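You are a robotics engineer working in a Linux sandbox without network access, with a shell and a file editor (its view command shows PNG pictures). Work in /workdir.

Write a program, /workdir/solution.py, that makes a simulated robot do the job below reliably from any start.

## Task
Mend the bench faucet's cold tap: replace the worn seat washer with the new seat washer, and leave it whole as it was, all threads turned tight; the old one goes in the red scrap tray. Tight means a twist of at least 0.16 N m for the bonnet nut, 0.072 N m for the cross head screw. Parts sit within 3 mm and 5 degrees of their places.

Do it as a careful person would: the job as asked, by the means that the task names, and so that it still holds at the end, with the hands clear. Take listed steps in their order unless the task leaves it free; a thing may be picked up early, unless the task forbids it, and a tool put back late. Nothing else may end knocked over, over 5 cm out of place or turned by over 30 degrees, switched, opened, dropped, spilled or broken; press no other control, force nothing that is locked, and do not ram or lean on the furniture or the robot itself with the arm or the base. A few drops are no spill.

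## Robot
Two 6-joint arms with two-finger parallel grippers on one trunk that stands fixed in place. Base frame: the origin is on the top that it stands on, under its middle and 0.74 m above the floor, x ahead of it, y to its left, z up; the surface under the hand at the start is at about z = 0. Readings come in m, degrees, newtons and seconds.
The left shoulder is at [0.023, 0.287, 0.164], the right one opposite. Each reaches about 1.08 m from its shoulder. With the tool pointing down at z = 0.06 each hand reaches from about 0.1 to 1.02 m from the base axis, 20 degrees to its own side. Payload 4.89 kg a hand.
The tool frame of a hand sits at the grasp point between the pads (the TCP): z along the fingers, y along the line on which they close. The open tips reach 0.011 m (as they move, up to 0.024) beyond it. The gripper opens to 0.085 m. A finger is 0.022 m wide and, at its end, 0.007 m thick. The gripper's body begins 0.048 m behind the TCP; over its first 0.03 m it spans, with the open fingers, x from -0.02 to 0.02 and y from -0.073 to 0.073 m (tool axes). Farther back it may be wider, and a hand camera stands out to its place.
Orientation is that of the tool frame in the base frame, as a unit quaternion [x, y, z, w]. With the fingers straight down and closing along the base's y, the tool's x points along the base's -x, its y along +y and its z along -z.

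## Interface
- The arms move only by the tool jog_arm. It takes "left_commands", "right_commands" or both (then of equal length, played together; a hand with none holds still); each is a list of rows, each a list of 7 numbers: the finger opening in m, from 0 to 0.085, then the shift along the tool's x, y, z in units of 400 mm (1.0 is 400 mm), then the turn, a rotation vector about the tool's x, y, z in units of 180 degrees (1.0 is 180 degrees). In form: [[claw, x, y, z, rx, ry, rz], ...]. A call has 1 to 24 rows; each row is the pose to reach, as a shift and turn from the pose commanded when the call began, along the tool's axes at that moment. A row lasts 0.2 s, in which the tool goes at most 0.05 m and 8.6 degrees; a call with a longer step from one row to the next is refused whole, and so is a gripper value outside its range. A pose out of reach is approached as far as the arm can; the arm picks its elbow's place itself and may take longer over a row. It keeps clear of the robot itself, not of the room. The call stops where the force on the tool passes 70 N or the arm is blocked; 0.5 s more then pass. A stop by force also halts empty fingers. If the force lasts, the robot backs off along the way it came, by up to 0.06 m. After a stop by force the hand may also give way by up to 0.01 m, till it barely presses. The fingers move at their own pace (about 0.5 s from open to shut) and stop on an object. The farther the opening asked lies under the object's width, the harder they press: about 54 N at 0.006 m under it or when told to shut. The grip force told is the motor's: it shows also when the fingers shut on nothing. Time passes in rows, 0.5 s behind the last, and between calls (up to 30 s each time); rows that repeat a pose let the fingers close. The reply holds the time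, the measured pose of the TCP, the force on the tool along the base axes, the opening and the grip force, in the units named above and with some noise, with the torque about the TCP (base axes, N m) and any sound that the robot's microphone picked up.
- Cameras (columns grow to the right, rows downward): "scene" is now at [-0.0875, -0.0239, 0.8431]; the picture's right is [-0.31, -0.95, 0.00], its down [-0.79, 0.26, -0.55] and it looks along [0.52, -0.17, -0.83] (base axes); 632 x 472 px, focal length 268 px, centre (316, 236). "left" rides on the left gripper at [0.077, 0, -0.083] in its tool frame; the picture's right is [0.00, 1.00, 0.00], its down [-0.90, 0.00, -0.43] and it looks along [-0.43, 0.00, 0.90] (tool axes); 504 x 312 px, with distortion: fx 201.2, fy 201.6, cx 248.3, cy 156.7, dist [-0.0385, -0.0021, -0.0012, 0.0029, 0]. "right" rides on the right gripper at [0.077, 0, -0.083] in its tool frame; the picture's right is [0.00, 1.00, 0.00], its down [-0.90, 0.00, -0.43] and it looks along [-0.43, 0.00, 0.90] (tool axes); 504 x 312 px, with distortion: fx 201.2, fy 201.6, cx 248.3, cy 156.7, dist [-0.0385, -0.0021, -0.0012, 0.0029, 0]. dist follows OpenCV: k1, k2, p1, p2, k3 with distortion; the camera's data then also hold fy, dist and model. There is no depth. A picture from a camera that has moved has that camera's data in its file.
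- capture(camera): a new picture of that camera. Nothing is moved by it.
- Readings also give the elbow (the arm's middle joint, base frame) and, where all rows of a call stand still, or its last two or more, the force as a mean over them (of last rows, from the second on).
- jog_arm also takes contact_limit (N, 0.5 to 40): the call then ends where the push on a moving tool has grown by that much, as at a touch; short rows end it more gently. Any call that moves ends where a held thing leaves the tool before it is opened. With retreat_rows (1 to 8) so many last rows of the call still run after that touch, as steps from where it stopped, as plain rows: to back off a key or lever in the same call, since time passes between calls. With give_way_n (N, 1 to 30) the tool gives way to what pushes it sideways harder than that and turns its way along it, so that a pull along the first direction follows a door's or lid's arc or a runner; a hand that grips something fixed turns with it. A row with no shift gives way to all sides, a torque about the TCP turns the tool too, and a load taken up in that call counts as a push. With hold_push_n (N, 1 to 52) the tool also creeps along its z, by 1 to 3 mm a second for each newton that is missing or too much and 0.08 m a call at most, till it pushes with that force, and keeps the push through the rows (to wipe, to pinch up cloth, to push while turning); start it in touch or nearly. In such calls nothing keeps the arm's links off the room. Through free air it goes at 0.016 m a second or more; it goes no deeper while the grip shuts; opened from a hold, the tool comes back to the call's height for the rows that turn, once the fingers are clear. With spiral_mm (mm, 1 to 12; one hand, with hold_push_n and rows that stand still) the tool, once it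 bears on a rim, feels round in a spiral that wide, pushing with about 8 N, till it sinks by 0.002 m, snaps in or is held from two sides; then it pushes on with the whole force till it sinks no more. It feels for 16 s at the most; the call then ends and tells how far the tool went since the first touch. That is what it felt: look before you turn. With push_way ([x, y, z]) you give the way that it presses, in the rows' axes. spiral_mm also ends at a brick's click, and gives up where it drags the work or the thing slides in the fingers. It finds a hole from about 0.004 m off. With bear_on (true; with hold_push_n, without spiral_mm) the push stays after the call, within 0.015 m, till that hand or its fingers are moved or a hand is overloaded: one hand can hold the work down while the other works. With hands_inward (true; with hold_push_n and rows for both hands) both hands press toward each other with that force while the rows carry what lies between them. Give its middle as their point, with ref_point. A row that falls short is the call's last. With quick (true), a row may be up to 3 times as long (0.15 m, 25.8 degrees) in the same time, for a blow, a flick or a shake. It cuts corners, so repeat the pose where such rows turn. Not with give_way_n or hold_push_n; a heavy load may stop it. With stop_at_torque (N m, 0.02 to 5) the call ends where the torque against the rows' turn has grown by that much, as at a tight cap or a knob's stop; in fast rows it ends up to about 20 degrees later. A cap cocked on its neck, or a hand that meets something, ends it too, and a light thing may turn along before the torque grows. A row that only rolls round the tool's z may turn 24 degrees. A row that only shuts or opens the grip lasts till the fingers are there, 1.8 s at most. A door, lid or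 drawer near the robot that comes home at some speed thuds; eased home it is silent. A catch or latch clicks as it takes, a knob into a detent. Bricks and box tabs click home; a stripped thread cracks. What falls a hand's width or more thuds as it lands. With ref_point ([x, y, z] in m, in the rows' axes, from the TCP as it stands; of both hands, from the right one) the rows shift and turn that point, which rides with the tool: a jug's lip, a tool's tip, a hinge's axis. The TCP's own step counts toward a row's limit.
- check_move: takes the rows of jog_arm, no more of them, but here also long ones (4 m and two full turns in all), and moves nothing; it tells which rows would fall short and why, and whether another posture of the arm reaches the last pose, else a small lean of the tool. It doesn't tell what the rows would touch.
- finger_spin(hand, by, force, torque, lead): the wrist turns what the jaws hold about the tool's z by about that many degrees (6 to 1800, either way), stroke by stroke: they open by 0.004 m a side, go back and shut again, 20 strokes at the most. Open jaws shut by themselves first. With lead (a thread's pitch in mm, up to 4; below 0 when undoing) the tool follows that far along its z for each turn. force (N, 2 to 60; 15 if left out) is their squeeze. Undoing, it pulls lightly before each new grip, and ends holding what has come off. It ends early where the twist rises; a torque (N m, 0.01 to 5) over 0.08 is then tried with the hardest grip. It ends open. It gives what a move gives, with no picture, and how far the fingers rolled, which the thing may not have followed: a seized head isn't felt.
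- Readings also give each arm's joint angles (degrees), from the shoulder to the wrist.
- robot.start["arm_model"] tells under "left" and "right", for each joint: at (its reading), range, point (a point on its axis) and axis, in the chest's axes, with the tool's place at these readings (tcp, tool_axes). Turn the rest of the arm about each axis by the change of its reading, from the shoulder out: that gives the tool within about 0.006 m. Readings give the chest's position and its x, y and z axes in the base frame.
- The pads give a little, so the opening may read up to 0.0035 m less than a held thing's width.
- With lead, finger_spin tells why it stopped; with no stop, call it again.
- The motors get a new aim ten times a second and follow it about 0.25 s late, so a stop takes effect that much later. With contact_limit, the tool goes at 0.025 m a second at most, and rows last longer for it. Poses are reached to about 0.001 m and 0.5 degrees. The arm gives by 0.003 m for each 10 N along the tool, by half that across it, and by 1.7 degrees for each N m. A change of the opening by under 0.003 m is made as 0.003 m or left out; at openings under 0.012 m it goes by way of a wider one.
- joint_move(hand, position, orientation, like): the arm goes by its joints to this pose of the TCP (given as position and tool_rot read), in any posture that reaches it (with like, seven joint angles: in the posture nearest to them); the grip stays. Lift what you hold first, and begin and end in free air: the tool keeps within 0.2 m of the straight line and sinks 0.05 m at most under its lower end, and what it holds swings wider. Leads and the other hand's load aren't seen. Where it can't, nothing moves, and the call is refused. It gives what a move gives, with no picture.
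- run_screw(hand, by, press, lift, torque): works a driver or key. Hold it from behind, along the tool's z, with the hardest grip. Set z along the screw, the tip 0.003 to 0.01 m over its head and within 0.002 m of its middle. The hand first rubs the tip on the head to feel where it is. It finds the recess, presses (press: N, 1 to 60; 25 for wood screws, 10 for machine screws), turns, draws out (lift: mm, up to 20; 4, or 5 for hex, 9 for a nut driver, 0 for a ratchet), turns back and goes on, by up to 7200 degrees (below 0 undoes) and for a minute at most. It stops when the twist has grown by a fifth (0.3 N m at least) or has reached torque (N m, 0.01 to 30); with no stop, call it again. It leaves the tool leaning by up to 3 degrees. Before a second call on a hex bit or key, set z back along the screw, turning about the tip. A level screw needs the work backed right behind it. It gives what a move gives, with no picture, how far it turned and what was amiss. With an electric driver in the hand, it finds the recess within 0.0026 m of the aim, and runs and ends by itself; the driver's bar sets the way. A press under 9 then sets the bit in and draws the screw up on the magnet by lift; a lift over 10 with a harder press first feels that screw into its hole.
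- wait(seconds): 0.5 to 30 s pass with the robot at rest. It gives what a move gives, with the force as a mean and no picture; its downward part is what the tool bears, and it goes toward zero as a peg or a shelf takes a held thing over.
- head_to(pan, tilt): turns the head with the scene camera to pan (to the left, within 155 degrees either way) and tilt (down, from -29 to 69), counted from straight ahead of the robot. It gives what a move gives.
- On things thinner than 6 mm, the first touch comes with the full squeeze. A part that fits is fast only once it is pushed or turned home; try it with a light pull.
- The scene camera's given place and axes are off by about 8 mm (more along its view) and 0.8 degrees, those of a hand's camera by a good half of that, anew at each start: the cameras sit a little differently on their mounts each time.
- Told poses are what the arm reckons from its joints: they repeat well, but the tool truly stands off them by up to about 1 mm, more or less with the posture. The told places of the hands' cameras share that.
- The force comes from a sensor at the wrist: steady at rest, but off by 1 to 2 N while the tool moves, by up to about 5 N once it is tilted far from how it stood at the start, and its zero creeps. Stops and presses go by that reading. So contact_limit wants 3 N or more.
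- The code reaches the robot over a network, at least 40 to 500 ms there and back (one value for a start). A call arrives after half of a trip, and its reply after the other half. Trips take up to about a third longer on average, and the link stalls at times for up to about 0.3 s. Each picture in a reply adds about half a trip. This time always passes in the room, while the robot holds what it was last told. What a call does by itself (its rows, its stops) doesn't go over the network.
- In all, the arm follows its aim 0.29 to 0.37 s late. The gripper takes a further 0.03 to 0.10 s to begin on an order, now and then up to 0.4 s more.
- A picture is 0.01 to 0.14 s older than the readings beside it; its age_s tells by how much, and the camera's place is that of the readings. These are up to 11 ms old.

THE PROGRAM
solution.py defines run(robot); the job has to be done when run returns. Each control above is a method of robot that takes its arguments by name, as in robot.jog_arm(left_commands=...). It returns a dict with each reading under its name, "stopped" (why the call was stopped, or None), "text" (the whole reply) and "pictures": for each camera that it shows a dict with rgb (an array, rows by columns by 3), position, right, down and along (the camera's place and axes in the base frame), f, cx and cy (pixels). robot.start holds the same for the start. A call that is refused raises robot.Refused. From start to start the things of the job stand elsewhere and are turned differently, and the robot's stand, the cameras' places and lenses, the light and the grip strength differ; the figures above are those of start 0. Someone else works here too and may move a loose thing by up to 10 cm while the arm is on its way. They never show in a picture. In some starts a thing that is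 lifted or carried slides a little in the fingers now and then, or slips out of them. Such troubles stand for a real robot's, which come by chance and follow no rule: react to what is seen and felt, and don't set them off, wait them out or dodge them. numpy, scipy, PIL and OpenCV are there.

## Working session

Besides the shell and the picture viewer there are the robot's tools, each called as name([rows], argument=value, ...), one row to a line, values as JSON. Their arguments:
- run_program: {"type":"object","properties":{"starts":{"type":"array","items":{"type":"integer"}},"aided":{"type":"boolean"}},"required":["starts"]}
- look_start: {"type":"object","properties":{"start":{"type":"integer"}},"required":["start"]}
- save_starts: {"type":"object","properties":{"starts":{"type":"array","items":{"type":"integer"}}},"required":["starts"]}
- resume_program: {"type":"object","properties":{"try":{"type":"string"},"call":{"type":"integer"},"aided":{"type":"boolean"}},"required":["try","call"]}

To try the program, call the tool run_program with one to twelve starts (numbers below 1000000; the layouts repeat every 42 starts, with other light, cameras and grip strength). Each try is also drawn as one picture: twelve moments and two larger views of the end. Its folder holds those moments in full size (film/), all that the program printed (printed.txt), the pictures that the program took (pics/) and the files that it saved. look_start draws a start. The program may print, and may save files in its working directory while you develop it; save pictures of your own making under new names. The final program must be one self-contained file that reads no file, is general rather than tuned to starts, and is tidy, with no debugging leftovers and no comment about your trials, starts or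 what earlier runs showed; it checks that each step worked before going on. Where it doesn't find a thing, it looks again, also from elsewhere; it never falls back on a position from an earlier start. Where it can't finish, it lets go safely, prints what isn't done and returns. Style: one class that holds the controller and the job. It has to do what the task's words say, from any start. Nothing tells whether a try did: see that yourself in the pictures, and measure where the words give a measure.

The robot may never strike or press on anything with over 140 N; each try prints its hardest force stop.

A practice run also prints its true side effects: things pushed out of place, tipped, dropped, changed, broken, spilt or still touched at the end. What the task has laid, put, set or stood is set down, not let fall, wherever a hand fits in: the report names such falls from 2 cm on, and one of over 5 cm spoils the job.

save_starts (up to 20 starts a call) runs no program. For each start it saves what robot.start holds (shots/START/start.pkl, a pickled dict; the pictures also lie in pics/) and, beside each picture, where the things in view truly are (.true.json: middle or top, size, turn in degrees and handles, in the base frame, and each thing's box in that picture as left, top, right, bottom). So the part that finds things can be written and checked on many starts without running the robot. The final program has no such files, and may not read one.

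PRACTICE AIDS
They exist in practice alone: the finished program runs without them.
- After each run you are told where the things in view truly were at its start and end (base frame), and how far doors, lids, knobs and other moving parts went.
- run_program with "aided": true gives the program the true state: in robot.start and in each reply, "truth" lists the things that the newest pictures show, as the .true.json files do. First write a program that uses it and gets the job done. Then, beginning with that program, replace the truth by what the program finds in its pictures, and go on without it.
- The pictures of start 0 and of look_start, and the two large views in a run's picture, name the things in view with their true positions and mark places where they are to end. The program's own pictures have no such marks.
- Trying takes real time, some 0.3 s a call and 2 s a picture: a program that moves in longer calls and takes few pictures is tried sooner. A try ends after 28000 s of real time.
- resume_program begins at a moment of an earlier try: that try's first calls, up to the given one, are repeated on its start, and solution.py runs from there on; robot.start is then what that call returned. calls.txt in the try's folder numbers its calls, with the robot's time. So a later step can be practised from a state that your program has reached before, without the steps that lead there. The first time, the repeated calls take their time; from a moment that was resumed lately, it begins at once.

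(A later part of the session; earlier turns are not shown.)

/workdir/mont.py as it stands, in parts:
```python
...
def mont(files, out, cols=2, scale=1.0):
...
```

View /workdir/v/m.png

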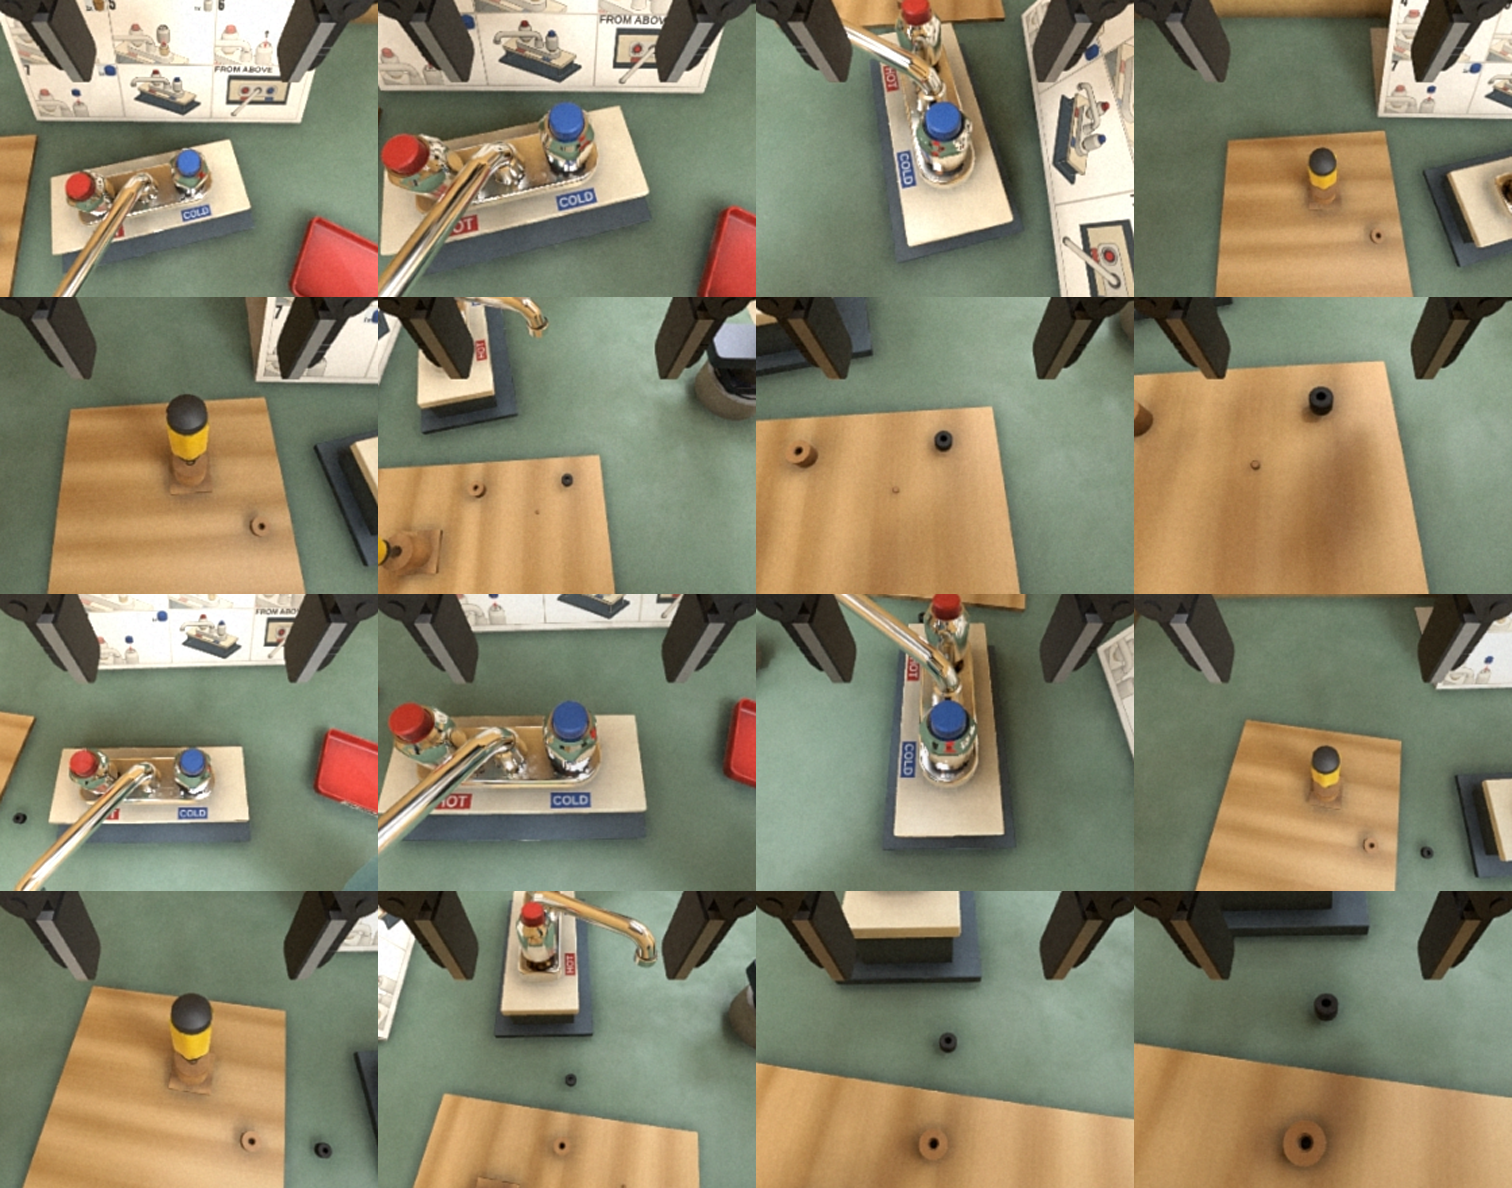

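```bash
cd /workdir && ls && cat lib0.py && cat geo.py mont.py && cat solution.py | tail -60
```

```text
geo.py
layouts.pkl
lib0.py
mont.py
pics
runs
shots
solution.py
start0
tab.py
v
import numpy as np, cv2, pickle, time
from scipy.spatial.transform import Rotation as Rot
def down(yaw):
    return Rot.from_euler('z',yaw,degrees=True).as_matrix()@np.diag([-1.,1,-1])
class X:
    def __init__(s,robot):
        s.r=robot; s.last=robot.start; s.n=0
        s.p={h:np.array(s.last[h+'_position']) for h in ('left','right')}
        s.R={h:Rot.from_quat(s.last[h+'_tool_rot']).as_matrix() for h in ('left','right')}
        s.g={h:min(0.085,s.last[h+'_finger_gap']) for h in ('left','right')}
    def sync(s,h):
        s.p[h]=np.array(s.last[h+'_position']); s.R[h]=Rot.from_quat(s.last[h+'_tool_rot']).as_matrix()
    def show(s,h,tag=''):
        l=s.last
        print(tag,'t',l['time_s'],'p',l[h+'_position'],'q',l[h+'_tool_rot'],'F',l[h+'_force'],'T',l[h+'_torque'],'gap',l[h+'_finger_gap'],'gf',l[h+'_gripper_force'],(l['stopped'] or '')[:18])
    def heading(s,h,p):
        sg=1 if h=='left' else -1
        d=np.array(p[:2])-[0.06,0.42*sg]
        return np.degrees(np.arctan2(d[1],d[0])+sg*np.arcsin(min(1,0.1333/np.linalg.norm(d))))
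    def split(s,h,p,R):
        z=R[:,2]; ax=np.cross([0,0,-1.],z); n=np.linalg.norm(ax)
        lean=ax/n*np.arctan2(n,-z[2]) if n>1e-9 else np.zeros(3)
        F=Rot.from_rotvec(-lean).as_matrix()@R
        yaw=np.degrees(np.arctan2(-F[1,0],-F[0,0])); th=s.heading(h,p)
        return lean,th+(yaw-th+180)%360-180
    def yaw(s,h): return s.split(h,s.p[h],s.R[h])[1]
    def go(s,h,p=None,R=None,g=None,step=0.04,hold=0,turn=8,**kw):
        p=s.p[h] if p is None else np.array(p,float); R=s.R[h] if R is None else R
        if g is not None: s.g[h]=g
        p0=s.p[h].copy(); l0,y0=s.split(h,p0,s.R[h]); l1,y1=s.split(h,p,R)
        assert abs(y1-s.heading(h,p))<174,(y1,s.heading(h,p))
        n=max(1,int(np.ceil(max(np.linalg.norm(p-p0)/step,np.hypot(y1-y0,np.degrees(np.linalg.norm(l1-l0)))/turn))))
        path=[(p0+(p-p0)*u,Rot.from_rotvec(l0+(l1-l0)*u).as_matrix()@down(y0+(y1-y0)*u)) for u in np.arange(1,n+1)/n]
        path+=[path[-1]]*hold
        per=min(24,int(170/max(1e-6,abs(y1-y0)/n))) 
        while path:
            part,path=path[:per],path[per:]
            rows=[[float(v) for v in (s.g[h],*(s.R[h].T@(q-s.p[h])/0.4),*(Rot.from_matrix(s.R[h].T@Q).as_rotvec()/np.pi))] for q,Q in part]
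            s.last=s.r.jog_arm(**{h+'_commands':rows},**kw)
            if s.last['stopped']:
                s.sync(h)
                if 'contact_limit' not in kw and 'stop_at_torque' not in kw: raise RuntimeError(s.last['stopped'])
                return s.last
            s.p[h],s.R[h]=part[-1]
            if 'hold_push_n' in kw or 'give_way_n' in kw: s.sync(h)
            elif np.linalg.norm(s.p[h]-s.last[h+'_position'])>0.02: raise RuntimeError('off '+s.last['text'])
        return s.last
    def fine(s,h,p,R=None):
        R=s.R[h] if R is None else R
        s.sync(h); s.go(h,p,R)
        for k in range(3):
            s.sync(h)
            if np.linalg.norm(s.p[h]-p)<0.00035: break
            s.go(h,p,R)
    def roll(s,h,deg,dz=0,rate=22,hold=0,g=None,**kw):
        "deg>0 is clockwise from above"
        if g is not None: s.g[h]=g
        n=max(1,int(np.ceil(abs(deg)/rate)))
        rows=[[s.g[h],0,0,dz*k/n/0.4,0,0,deg*k/n/180] for k in range(1,n+1)]
        rows+=[rows[-1]]*hold
        s.last=s.r.jog_arm(**{h+'_commands':[[float(v) for v in r] for r in rows]},**kw)
        if s.last['stopped'] or kw: s.sync(h)
        else:
            s.p[h]=s.p[h]+s.R[h][:,2]*dz; s.R[h]=s.R[h]@Rot.from_euler('z',deg,degrees=True).as_matrix()
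    def brief(s,h,tag=''):
        l=s.last; R=Rot.from_quat(l[h+'_tool_rot']).as_matrix()
        print(tag,'t',l['time_s'],l[h+'_position'],'yaw %.1f'%s.split(h,l[h+'_position'],R)[1],'F',l[h+'_force'],'T',l[h+'_torque'],l[h+'_finger_gap'],(l['stopped'] or '')[:18],l.get('heard',''))
    def pic(s,cam,name):
        t=s.r.capture(camera=cam)
        p=t['pictures'][cam]
        cv2.imwrite(f'x_{name}.png',p['rgb'][:,:,::-1])
        pickle.dump(t,open(f'x_{name}.pkl','wb'))
        return t
    def aim(s,h,target,dist,yaw=0,pitch=0):
        "camera looks at target from dist; pitch tilts the tool about its y"
        R=down(yaw)@Rot.from_euler('y',pitch,degrees=True).as_matrix()
        c=np.array(target)-dist*(R@np.array([-0.43,0,0.903]))
        return c-R@np.array([0.077,0,-0.083]),R
def tip(g): return 0.011+np.sqrt(0.0575**2-(g/2-0.0055)**2)-0.044
def tr(t,names=None):
    for o in t.get('truth',[]):
        if o['name'] in ('faucet leaflet','red shop towel','scrap'): continue
        if names and not any(n in o['name'] for n in names): continue
        print('    ',o['name'],o.get('centre'),o.get('size'),o.get('yaw'),o.get('tilt'),o.get('foot_top_z'),{k:v for k,v in o.items() if k not in('name','centre','size','yaw','tilt','foot_top_z','box')} or '')
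def extra(t):
    keys=[k for k in t if not k.startswith(('left_','right_','chest','head','pictures','truth','text','time_s','stopped')) and 'joints allow' not in k]
    print('   extra',{k:t[k] for k in keys})
def tail(t):
    print('   |',' | '.join(l for l in t['text'].split('\n') if not l.startswith(('left_','right_','chest','head pan','time_s','left joints','right joints')))[:230])
import numpy as np, cv2, pickle, json
def project(p,P):
    P=np.asarray(P,float); d=P-np.asarray(p['position'])
    x=d@np.asarray(p['right']); y=d@np.asarray(p['down']); z=d@np.asarray(p['along'])
    z=np.maximum(z,1e-3); x=x/z; y=y/z
    if p.get('dist') is not None:
        k1,k2,p1,p2,k3=p['dist']; r=np.minimum(x*x+y*y,3); s=1+k1*r+k2*r*r+k3*r**3
        x,y=x*s+2*p1*x*y+p2*(r+2*x*x),y*s+p1*(r+2*y*y)+2*p2*x*y
    return np.stack([p['cx']+p['f']*x,p['cy']+p.get('fy',p['f'])*y],-1)
def ortho(p,x0,x1,y0,y1,res,z=0):
    xs=np.arange(x1,x0,-res); ys=np.arange(y1,y0,-res)
    P=np.stack([*np.meshgrid(xs,ys,indexing='ij'),np.full((len(xs),len(ys)),z)],-1)
    uv=project(p,P).astype(np.float32)
    return cv2.remap(p['rgb'],uv[...,0],uv[...,1],cv2.INTER_LINEAR)
import sys, cv2, numpy as np
def mont(files, out, cols=2, scale=1.0):
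    ims=[cv2.imread(f) if isinstance(f,str) else f for f in files]
    ims=[cv2.resize(i,None,fx=scale,fy=scale,interpolation=cv2.INTER_CUBIC if scale>1 else cv2.INTER_AREA) if scale!=1 else i for i in ims]
    h=max(i.shape[0] for i in ims); w=max(i.shape[1] for i in ims)
    rows=(len(ims)+cols-1)//cols
    M=np.zeros((rows*h,cols*w,3),np.uint8)
    for k,i in enumerate(ims):
        r,c=divmod(k,cols); M[r*h:r*h+i.shape[0],c*w:c*w+i.shape[1]]=i
    cv2.imwrite(out,M)
if __name__=='__main__':
    mont(sys.argv[4:],sys.argv[1],int(sys.argv[2]),float(sys.argv[3]))
            s.p[h],s.R[h]=part[-1]
            if 'hold_push_n' in kw or 'give_way_n' in kw: s.sync(h)
            elif np.linalg.norm(s.p[h]-s.last[h+'_position'])>0.02: raise RuntimeError('off '+s.last['text'])
        return s.last
    def fine(s,h,p,R=None):
        R=s.R[h] if R is None else R
        s.sync(h); s.go(h,p,R)
        for k in range(3):
            s.sync(h)
            if np.linalg.norm(s.p[h]-p)<0.00035: break
            s.go(h,p,R)
    def roll(s,h,deg,dz=0,rate=22,hold=0,g=None,**kw):
        "deg>0 is clockwise from above"
        if g is not None: s.g[h]=g
        n=max(1,int(np.ceil(abs(deg)/rate)))
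        rows=[[s.g[h],0,0,dz*k/n/0.4,0,0,deg*k/n/180] for k in range(1,n+1)]
        rows+=[rows[-1]]*hold
        s.last=s.r.jog_arm(**{h+'_commands':[[float(v) for v in r] for r in rows]},**kw)
        if s.last['stopped'] or kw: s.sync(h)
        else:
            s.p[h]=s.p[h]+s.R[h][:,2]*dz; s.R[h]=s.R[h]@Rot.from_euler('z',deg,degrees=True).as_matrix()
    def brief(s,h,tag=''):
        l=s.last; R=Rot.from_quat(l[h+'_tool_rot']).as_matrix()
        print(tag,'t',l['time_s'],l[h+'_position'],'yaw %.1f'%s.split(h,l[h+'_position'],R)[1],'F',l[h+'_force'],'T',l[h+'_torque'],l[h+'_finger_gap'],(l['stopped'] or '')[:18],l.get('heard',''))
    def pic(s,cam,name):
        t=s.r.capture(camera=cam)
        p=t['pictures'][cam]
        cv2.imwrite(f'x_{name}.png',p['rgb'][:,:,::-1])
        pickle.dump(t,open(f'x_{name}.pkl','wb'))
        return t
    def aim(s,h,target,dist,yaw=0,pitch=0):
        "camera looks at target from dist; pitch tilts the tool about its y"
        R=down(yaw)@Rot.from_euler('y',pitch,degrees=True).as_matrix()
        c=np.array(target)-dist*(R@np.array([-0.43,0,0.903]))
        return c-R@np.array([0.077,0,-0.083]),R
def tip(g): return 0.011+np.sqrt(0.0575**2-(g/2-0.0055)**2)-0.044
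def tr(t,names=None):
    for o in t.get('truth',[]):
        if o['name'] in ('faucet leaflet','red shop towel','scrap'): continue
        if names and not any(n in o['name'] for n in names): continue
        print('    ',o['name'],o.get('centre'),o.get('size'),o.get('yaw'),o.get('tilt'),o.get('foot_top_z'),{k:v for k,v in o.items() if k not in('name','centre','size','yaw','tilt','foot_top_z','box')} or '')
def extra(t):
    keys=[k for k in t if not k.startswith(('left_','right_','chest','head','pictures','truth','text','time_s','stopped')) and 'joints allow' not in k]
    print('   extra',{k:t[k] for k in keys})
def tail(t):
    print('   |',' | '.join(l for l in t['text'].split('\n') if not l.startswith(('left_','right_','chest','head pan','time_s','left joints','right joints')))[:230])
def run(robot):
    x=X(robot); Z=np.array([0,0,1.]); T={}
    def pic(h,name):
        t=x.r.capture(camera=h); p=t['pictures'][h]
        cv2.imwrite(f'x_{name}.png',p['rgb'][:,:,::-1])
        if h!='scene': t['pose']=(x.last[h+'_position'],x.last[h+'_tool_rot']); t['gap']=x.last[h+'_finger_gap']
        pickle.dump(t,open(f'x_{name}.pkl','wb'))
        for o in t['truth']: T[o['name']]=o
    for o in robot.start['truth']: T[o['name']]=o
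    R=down(0)@Rot.from_euler('y',12,degrees=True).as_matrix()
    for h,y in sorted([('left',0.25),('right',-0.25)],key=lambda a:-abs(a[1]-x.p[a[0]][1])*np.sign(a[1]*(a[1]-x.p[a[0]][1]))):
        x.go(h,[0.34,y,0.40],R,step=0.045)
    pic('left','overL'); pic('right','overR'); pic('scene','overS')
    pickle.dump(T,open('x_truth.pkl','wb'))
```

```bash
cd /workdir && python - <<E
import pickle,numpy as np
L=pickle.load(open('layouts.pkl','rb'))
print(L[0].keys())
for k,v in L[0].items(): print(k,v)
d=pickle.load(open(L[0]['dir']+'/x_overL.pkl','rb'))
print(d.keys()); 
for k,v in d['pictures'].items(): print(k,{a:(b if a!='rgb' else b.shape) for a,b in v.items()})
print(d['pose'])
s=pickle.load(open('shots/0/start.pkl','rb'))
print(s.keys()); print(s['arm_model'])
E
```

```text
dict_keys(['bench faucet', 'fluted cold handle', 'blue button cap', 'scrap', 'faucet leaflet', 'short cross screwdriver', 'red scrap tray', 'faucet parts board', 'new seat washer', 'dir'])
bench faucet {'name': 'bench faucet', 'centre': [0.255, 0.044, 0.077], 'size': [0.25, 0.188, 0.155], 'yaw': -82.0, 'tilt': 0, 'foot_top_z': [0.0, 0.155]}
fluted cold handle {'name': 'fluted cold handle', 'centre': [0.291, -0.002, 0.116], 'size': [0.04, 0.04, 0.048], 'yaw': -82.0, 'tilt': 0, 'foot_top_z': [0.092, 0.14]}
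blue button cap {'name': 'blue button cap', 'centre': [0.291, -0.002, 0.144], 'size': [0.022, 0.022, 0.014], 'yaw': -82.0, 'tilt': 0, 'foot_top_z': [0.137, 0.15]}
scrap {'name': 'scrap', 'top': [0.316, -0.243, 0.004], 'size': [0.134, 0.094], 'yaw': -65.0}
faucet leaflet {'name': 'faucet leaflet', 'centre': [0.616, -0.011, 0.133], 'size': [0.42, 0.193, 0.265], 'yaw': -86.0, 'tilt': 0, 'foot_top_z': [0.0, 0.265]}
short cross screwdriver {'name': 'short cross screwdriver', 'centre': [0.389, 0.34, 0.086], 'size': [0.03, 0.027, 0.137], 'yaw': -87.0, 'tilt': 1, 'foot_top_z': [0.017, 0.154]}
red scrap tray {'name': 'red scrap tray', 'centre': [0.316, -0.243, 0.011], 'size': [0.14, 0.1, 0.022], 'yaw': -65.0, 'tilt': 0, 'foot_top_z': [0.0, 0.022]}
faucet parts board {'name': 'faucet parts board', 'centre': [0.327, 0.357, 0.03], 'size': [0.24, 0.3, 0.059], 'yaw': -87.0, 'tilt': 0, 'foot_top_z': [0.0, 0.059]}
new seat washer {'name': 'new seat washer', 'centre': [0.196, 0.218, 0.007], 'size': [0.014, 0.014, 0.011], 'yaw': 3.0, 'tilt': 90, 'foot_top_z': [-0.001, 0.015]}
dir runs/024_start0
dict_keys(['stopped', 'text', 'taken', 'truth', 'pictures', 'pose', 'gap'])
left {'position': array([0.2826, 0.25  , 0.4964]), 'right': array([-6.0e-04,  1.0e+00, -2.8e-03]), 'down': array([0.9727, 0.0013, 0.2319]), 'along': array([ 0.2319, -0.0026, -0.9727]), 'f': 201.2, 'cx': 248.3, 'cy': 156.7, 'fy': 201.6, 'dist': array([-0.0385, -0.0021, -0.0012,  0.0029,  0.    ]), 'model': 'radial', 'age_s': 0.036, 'rgb': (312, 504, 3)}
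([0.3395, 0.2494, 0.3999], [0.0, 0.995, -0.002, -0.105])
dict_keys(['stopped', 'text', 'time_s', 'left_position', 'left_tool_rot', 'left_force', 'left_torque', 'left_finger_gap', 'left_gripper_force', 'left_joint angles', 'left_elbow', 'right_position', 'right_tool_rot', 'right_force', 'right_torque', 'right_finger_gap', 'right_gripper_force', 'right_joint angles', 'right_elbow', 'chest position', 'chest axes', 'head pan, tilt', 'pictures', 'arm_model'])
{'left': {'at': [15.58, 6.21, 0.01, 87.49, 93.72, 89.96, 15.59], 'range': [[-170.0, 170.0], [-95.0, 112.0], [0.0, 0.0], [2.0, 164.0], [-66.0, 273.0], [-170.0, 170.0], [-175.0, 175.0]], 'point': [[0.06, 0.42, 0.0], [0.0229, 0.2871, 0.0], [0.0229, 0.2871, 0.0], [0.1024, 0.4009, 0.4225], [0.4792, 0.2959, 0.3972], [0.4451, 0.1735, 0.3972], [0.5415, 0.1466, 0.2972]], 'axis': [[0.0, 0.0, -1.0], [0.2685, 0.9633, 0.0], [0.0, 0.0, 0.0], [0.2685, 0.9633, 0.0], [-0.2685, -0.9633, 0.0], [0.9633, -0.2685, 0.0002], [0.0, 0.0007, 1.0]], 'slides': [False, False, False, False, False, False, False], 'tcp': [0.5415, 0.1465, 0.1552], 'tool_axes': [[-1.0, -0.0002, 0.0], [-0.0002, 1.0, -0.0007], [0.0, -0.0007, -1.0]]}, 'right': {'at': [3.27, 5.78, 0.0, 86.45, 92.15, 89.9, 3.31], 'range': [[-170.0, 170.0], [-95.0, 112.0], [0.0, 0.0], [2.0, 164.0], [-66.0, 273.0], [-170.0, 170.0], [-175.0, 175.0]], 'point': [[0.06, -0.42, 0.0], [0.0521, -0.2822, 0.0], [0.0521, -0.2822, 0.0], [0.1024, -0.4106, 0.4229], [0.4934, -0.3883, 0.4076], [0.4862, -0.2615, 0.4076], [0.5859, -0.2556, 0.3074]], 'axis': [[0.0, 0.0, 1.0], [-0.057, 0.9984, 0.0], [0.0, 0.0, 0.0], [-0.057, 0.9984, 0.0], [0.057, -0.9984, 0.0], [-0.9984, -0.057, 0.0014], [-0.0015, 0.0017, -1.0]], 'slides': [False, False, False, False, False, False, False], 'tcp': [0.5857, -0.2554, 0.1654], 'tool_axes':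 [[-1.0, 0.0007, 0.0015], [0.0007, 1.0, 0.0017], [-0.0015, 0.0017, -1.0]]}}
```

View /workdir/start0/pics/000_scene.png

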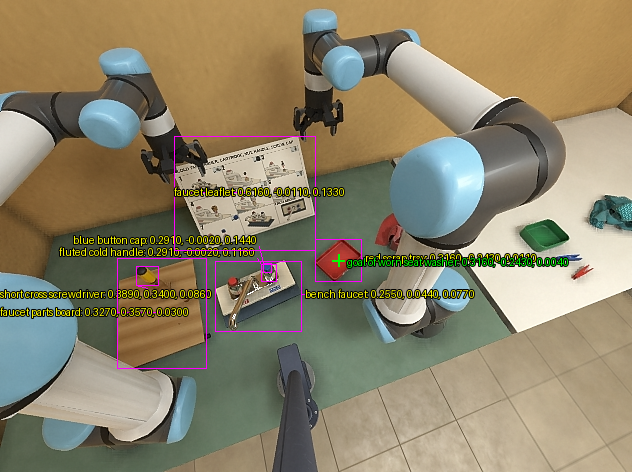

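```bash
cd /workdir && python - <<E
import pickle,numpy as np,cv2
from mont import mont
L=pickle.load(open('layouts.pkl','rb'))
fs=[]
for s in (0,3,11,30):
    fs+=[L[s]['dir']+'/x_overL.png',L[s]['dir']+'/x_overR.png']
mont(fs,'v/a.png',2,1.3)
for s in range(42):
    l=L[s]
    f=lambda n:' '.join('%6.3f'%v for v in l[n]['centre'][:2]) if n in l else '   -      -  '
    w=l.get('new seat washer',{})
    print('%2d'%s,'tap',f('blue button cap'),'%5d'%l['bench faucet']['yaw'],'drv',f('short cross screwdriver'),'board',f('faucet parts board'),'%4d'%l['faucet parts board']['yaw'],'tray',f('red scrap tray'),'wash',f('new seat washer'),w.get('centre',[0,0,0])[2],w.get('tilt'),'wall %.2f'%(l['red shop towel']['centre'][1]+1.255) if 'red shop towel' in l else '')
E
```

```text
 0 tap  0.291 -0.002   -82 drv  0.389  0.340 board  0.327  0.357  -87 tray  0.316 -0.243 wash  0.196  0.218 0.007 90 
 1 tap  0.409 -0.110   -77 drv  0.400  0.221 board  0.337  0.235  -86 tray  0.302 -0.315 wash  0.237  0.138 0.015 0 wall 0.63
 2 tap  0.310 -0.152   -89 drv  0.352  0.210 board  0.294  0.239  -99 tray  0.329 -0.403 wash  0.272  0.081 0.006 0 wall 0.58
 3 tap  0.224 -0.231  -128 drv  0.320  0.138 board  0.259  0.157  -89 tray    -      -   wash  0.089  0.104 0.006 0 
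 4 tap  0.308 -0.040  -114 drv  0.376  0.357 board  0.312  0.366  -80 tray  0.310 -0.283 wash  0.240  0.387 0.015 0 
 5 tap  0.289  0.011  -137 drv  0.445  0.379 board  0.387  0.407  -98 tray  0.340 -0.205 wash  0.276  0.421 0.015 0 
 6 tap  0.319  0.089   -56 drv  0.423  0.468 board  0.362  0.487  -90 tray  0.318 -0.134 wash  0.231  0.325 0.006 0 wall 0.83
 7 tap  0.338 -0.154   -63 drv  0.358  0.215 board  0.294  0.224  -81 tray  0.339 -0.388 wash  0.218  0.090 0.015 0 wall 0.58
 8 tap  0.416 -0.080   -76 drv  0.376  0.261 board  0.316  0.285  -94 tray  0.338 -0.338 wash  0.201  0.183 0.015 0 wall 0.63
 9 tap  0.206 -0.150  -103 drv  0.315  0.206 board  0.257  0.233  -97 tray  0.259 -0.427 wash  0.171  0.141 0.015 0 
10 tap  0.291  0.117   -54 drv  0.368  0.480 board  0.304  0.482  -74 tray  0.306 -0.132 wash  0.205  0.394 0.015 0 wall 0.83
11 tap  0.244 -0.210   -78 drv  0.324  0.135 board  0.263  0.154  -90 tray  0.244 -0.456 wash  0.086  0.131 0.006 0 wall 0.53
12 tap  0.310  0.034   -61 drv  0.396  0.371 board  0.333  0.385  -85 tray  0.298 -0.240 wash  0.263  0.387 0.015 0 
13 tap  0.282 -0.212  -109 drv  0.409  0.190 board  0.346  0.205  -86 tray  0.325 -0.439 wash  0.248  0.044 0.006 0 wall 0.53
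14 tap  0.393 -0.077   -70 drv  0.369  0.241 board  0.310  0.267  -96 tray  0.298 -0.352 wash  0.222  0.318 0.015 0 
15 tap  0.235 -0.062   -83 drv  0.361  0.291 board  0.300  0.310  -90 tray  0.245 -0.288 wash  0.139  0.242 0.006 0 wall 0.68
16 tap  0.364 -0.142   -96 drv  0.365  0.199 board  0.302  0.212  -84 tray  0.287 -0.431 wash  0.179  0.097 0.015 0 
17 tap  0.414 -0.050   -89 drv  0.415  0.312 board  0.355  0.336  -94 tray  0.333 -0.288 wash  0.211  0.312 0.015 0 
18 tap  0.283 -0.240  -124 drv  0.347  0.126 board  0.291  0.157 -101 tray  0.345 -0.460 wash  0.191  0.057 0.015 0 wall 0.53
19 tap  0.297  0.038   -74 drv  0.399  0.418 board  0.338  0.439  -91 tray  0.268 -0.202 wash  0.193  0.342 0.015 0 wall 0.78
20 tap  0.404 -0.181   -86 drv  0.410  0.143 board  0.349  0.164  -92 tray  0.329 -0.427 wash  0.170  0.052 0.006 180 wall 0.53Traceback (most recent call last):
  File "<stdin>", line 12, in <module>
KeyError: 'faucet parts board'
```

View /workdir/v/a.png

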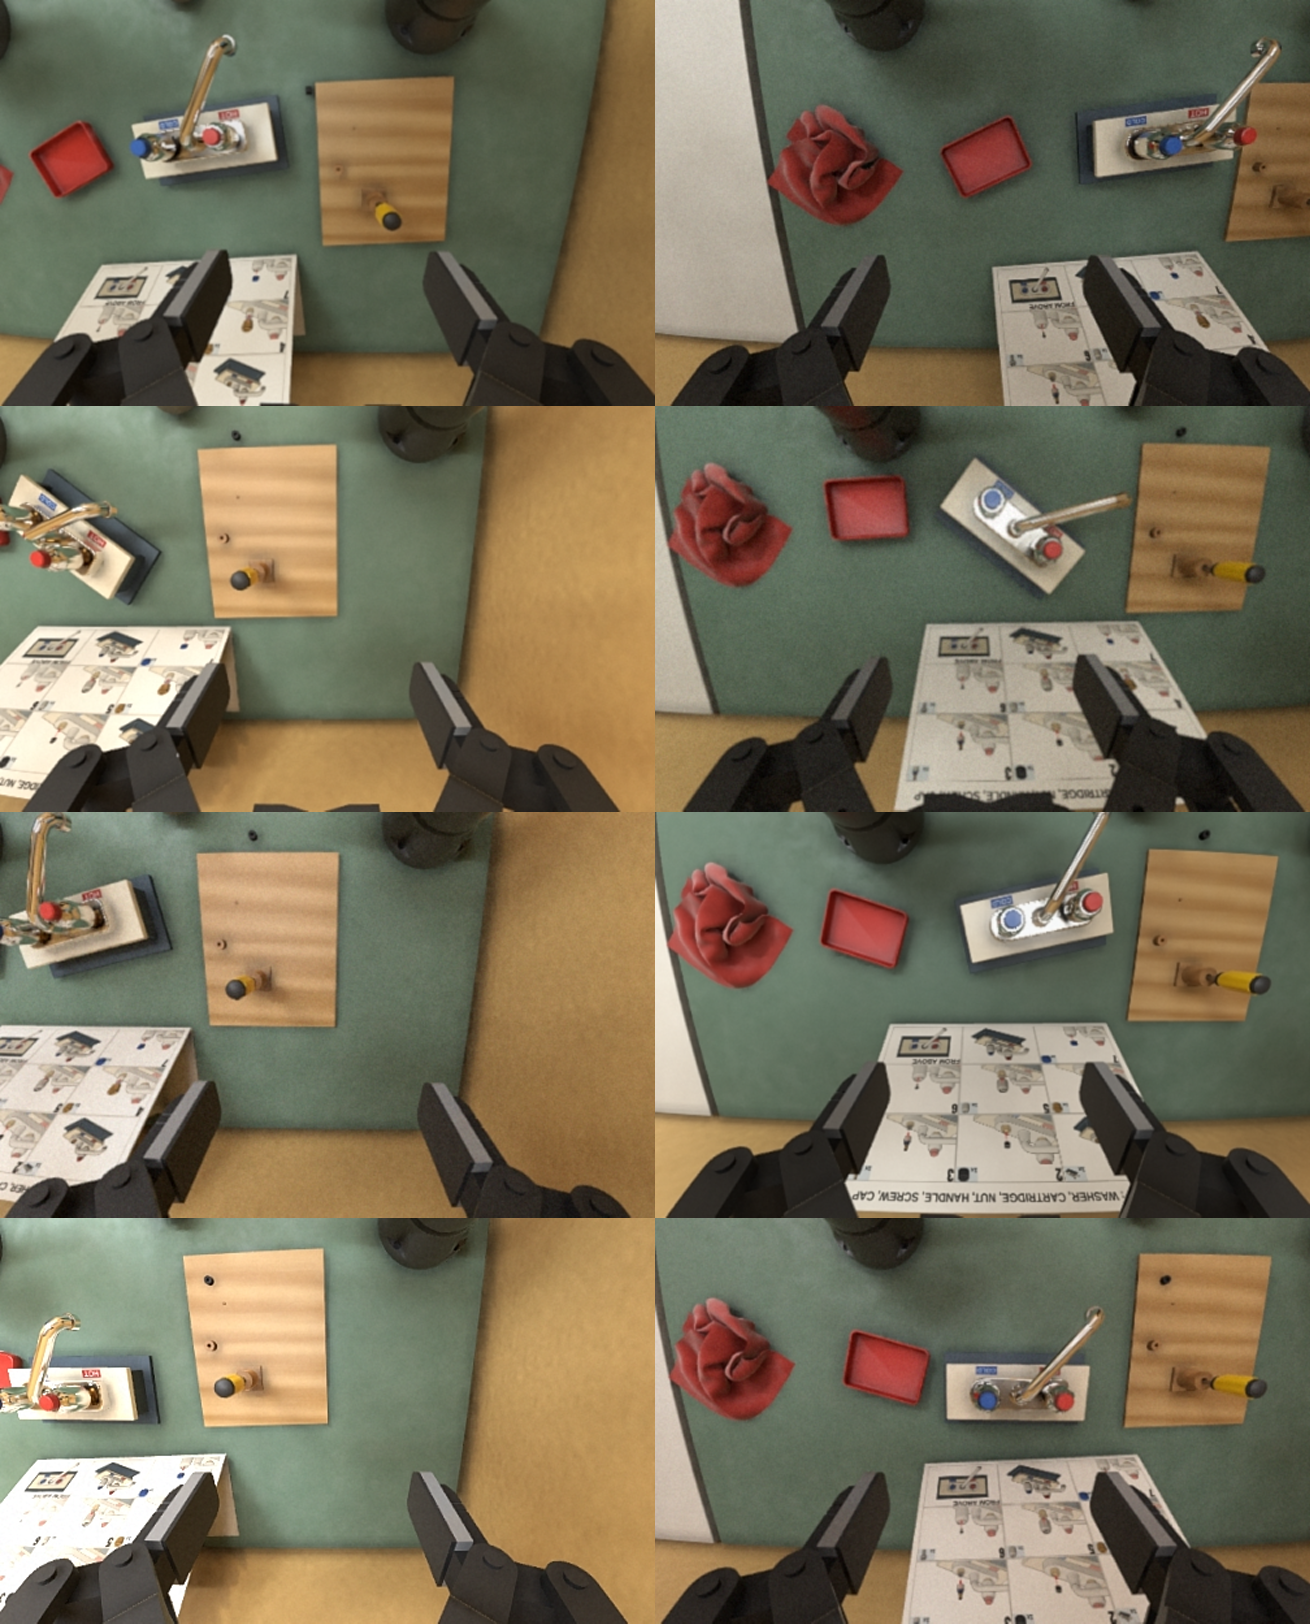

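```bash
cd /workdir && python - <<E
import pickle,numpy as np,cv2
L=pickle.load(open('layouts.pkl','rb'))
for s in range(21,42):
    l=L[s]
    f=lambda n:' '.join('%6.3f'%v for v in l[n]['centre'][:2]) if n in l else '   -      -  '
    w=l.get('new seat washer',{})
    print('%2d'%s,'tap',f('blue button cap'),'%5d'%l['bench faucet']['yaw'],'drv',f('short cross screwdriver'),'board',f('faucet parts board'),'%4d'%l.get('faucet parts board',{'yaw':0})['yaw'],'tray',f('red scrap tray'),'wash',f('new seat washer'),w.get('centre',[0,0,0])[2],w.get('tilt'),'wall %.2f'%(l['red shop towel']['centre'][1]+1.255) if 'red shop towel' in l else '')
for s in range(42):
    for n in ('overL','overR','overS'):
        d=pickle.load(open(L[s]['dir']+'/x_%s.pkl'%n,'rb'))
        for o in d['truth']: L[s].setdefault(o['name'],o)
    miss=[n for n in ('faucet parts board','red scrap tray','new seat washer','red shop towel','short cross screwdriver') if n not in L[s]]
    if miss: print(s,miss)
pickle.dump(L,open('layouts.pkl','wb'))
E
```

```text
21 tap  0.314  0.174   -52 drv  0.363  0.529 board    -      -      0 tray  0.253 -0.083 wash  0.188  0.442 0.015 0 wall 0.88
22 tap  0.315 -0.159   -52 drv  0.399  0.180 board  0.335  0.192  -83 tray  0.320 -0.429 wash  0.214  0.115 0.015 0 wall 0.58
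23 tap  0.303  0.017   -70 drv  0.428  0.380 board  0.371  0.409  -99 tray  0.336 -0.266 wash  0.242  0.410 0.015 0 
24 tap  0.342 -0.226   -81 drv  0.394  0.147 board  0.338  0.178 -101 tray    -      -   wash  0.195  0.074 0.007 90 wall 0.53
25 tap  0.282  0.001   -81 drv  0.425  0.372 board  0.364  0.392  -91 tray  0.317 -0.202 wash  0.221  0.323 0.015 0 
26 tap  0.241 -0.156  -111 drv  0.344  0.201 board  0.285  0.227  -96 tray  0.275 -0.349 wash  0.218  0.237 0.015 0 wall 0.58
27 tap  0.259 -0.193  -104 drv  0.366  0.130 board  0.304  0.148  -89 tray  0.299 -0.386 wash  0.164  0.088 0.015 0 wall 0.58
28 tap  0.356 -0.195   -66 drv  0.351  0.159 board  0.291  0.181  -93 tray  0.322 -0.485 wash  0.188  0.210 0.015 0 
29 tap  0.291 -0.108   -64 drv  0.422  0.288 board  0.361  0.308  -91 tray  0.336 -0.357 wash  0.199  0.305 0.007 90 wall 0.63
30 tap  0.339 -0.242   -91 drv  0.320  0.122 board  0.258  0.139  -88 tray  0.300 -0.419 wash  0.153  0.060 0.015 0 
31 tap  0.251  0.006  -130 drv  0.352  0.401 board  0.291  0.422  -91 tray  0.288 -0.216 wash  0.167  0.340 0.015 0 wall 0.78
32 tap  0.316  0.106   -79 drv  0.395  0.470 board    -      -      0 tray  0.323 -0.180 wash  0.253  0.511 0.015 0 wall 0.83
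33 tap  0.335  0.091   -89 drv  0.422  0.479 board  0.361  0.501  -92 tray  0.312 -0.186 wash  0.250  0.448 0.015 0 wall 0.83
34 tap  0.327 -0.078   -50 drv  0.407  0.280 board  0.343  0.290  -81 tray  0.336 -0.368 wash  0.231  0.205 0.015 0 
35 tap  0.313  0.096   -65 drv  0.419  0.478 board  0.359  0.503  -95 tray  0.303 -0.165 wash  0.174  0.411 0.006 180 wall 0.83
36 tap  0.340  0.119   -63 drv  0.415  0.443 board  0.354  0.464  -92 tray  0.317 -0.157 wash  0.236  0.359 0.015 0 wall 0.83
37 tap  0.401 -0.128   -95 drv  0.341  0.220 board  0.282  0.245  -96 tray  0.294 -0.309 wash  0.198  0.277 0.015 0 wall 0.63
38 tap  0.302 -0.066   -86 drv  0.361  0.291 board  0.300  0.310  -90 tray  0.281 -0.254 wash  0.136  0.200 0.006 0 
39 tap  0.402  0.117   -65 drv  0.371  0.442 board  0.308  0.455  -84 tray  0.297 -0.121 wash  0.224  0.338 0.015 0 wall 0.83
40 tap  0.281 -0.033   -79 drv  0.376  0.343 board  0.313  0.356  -84 tray  0.299 -0.283 wash  0.186  0.277 0.015 0 wall 0.73
41 tap  0.241 -0.200  -120 drv  0.384  0.158 board  0.326  0.185  -98 tray  0.318 -0.473 wash  0.196  0.187 0.015 0 wall 0.53
0 ['red shop towel']
3 ['red scrap tray', 'red shop towel']
4 ['red shop towel']
5 ['red shop towel']
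9 ['red shop towel']
12 ['red shop towel']
14 ['red shop towel']
16 ['red shop towel']
17 ['red shop towel']
21 ['faucet parts board']
23 ['red shop towel']
24 ['red scrap tray']
25 ['red shop towel']
28 ['red shop towel']
30 ['red shop towel']
32 ['faucet parts board']
34 ['red shop towel']
38 ['red shop towel']
```

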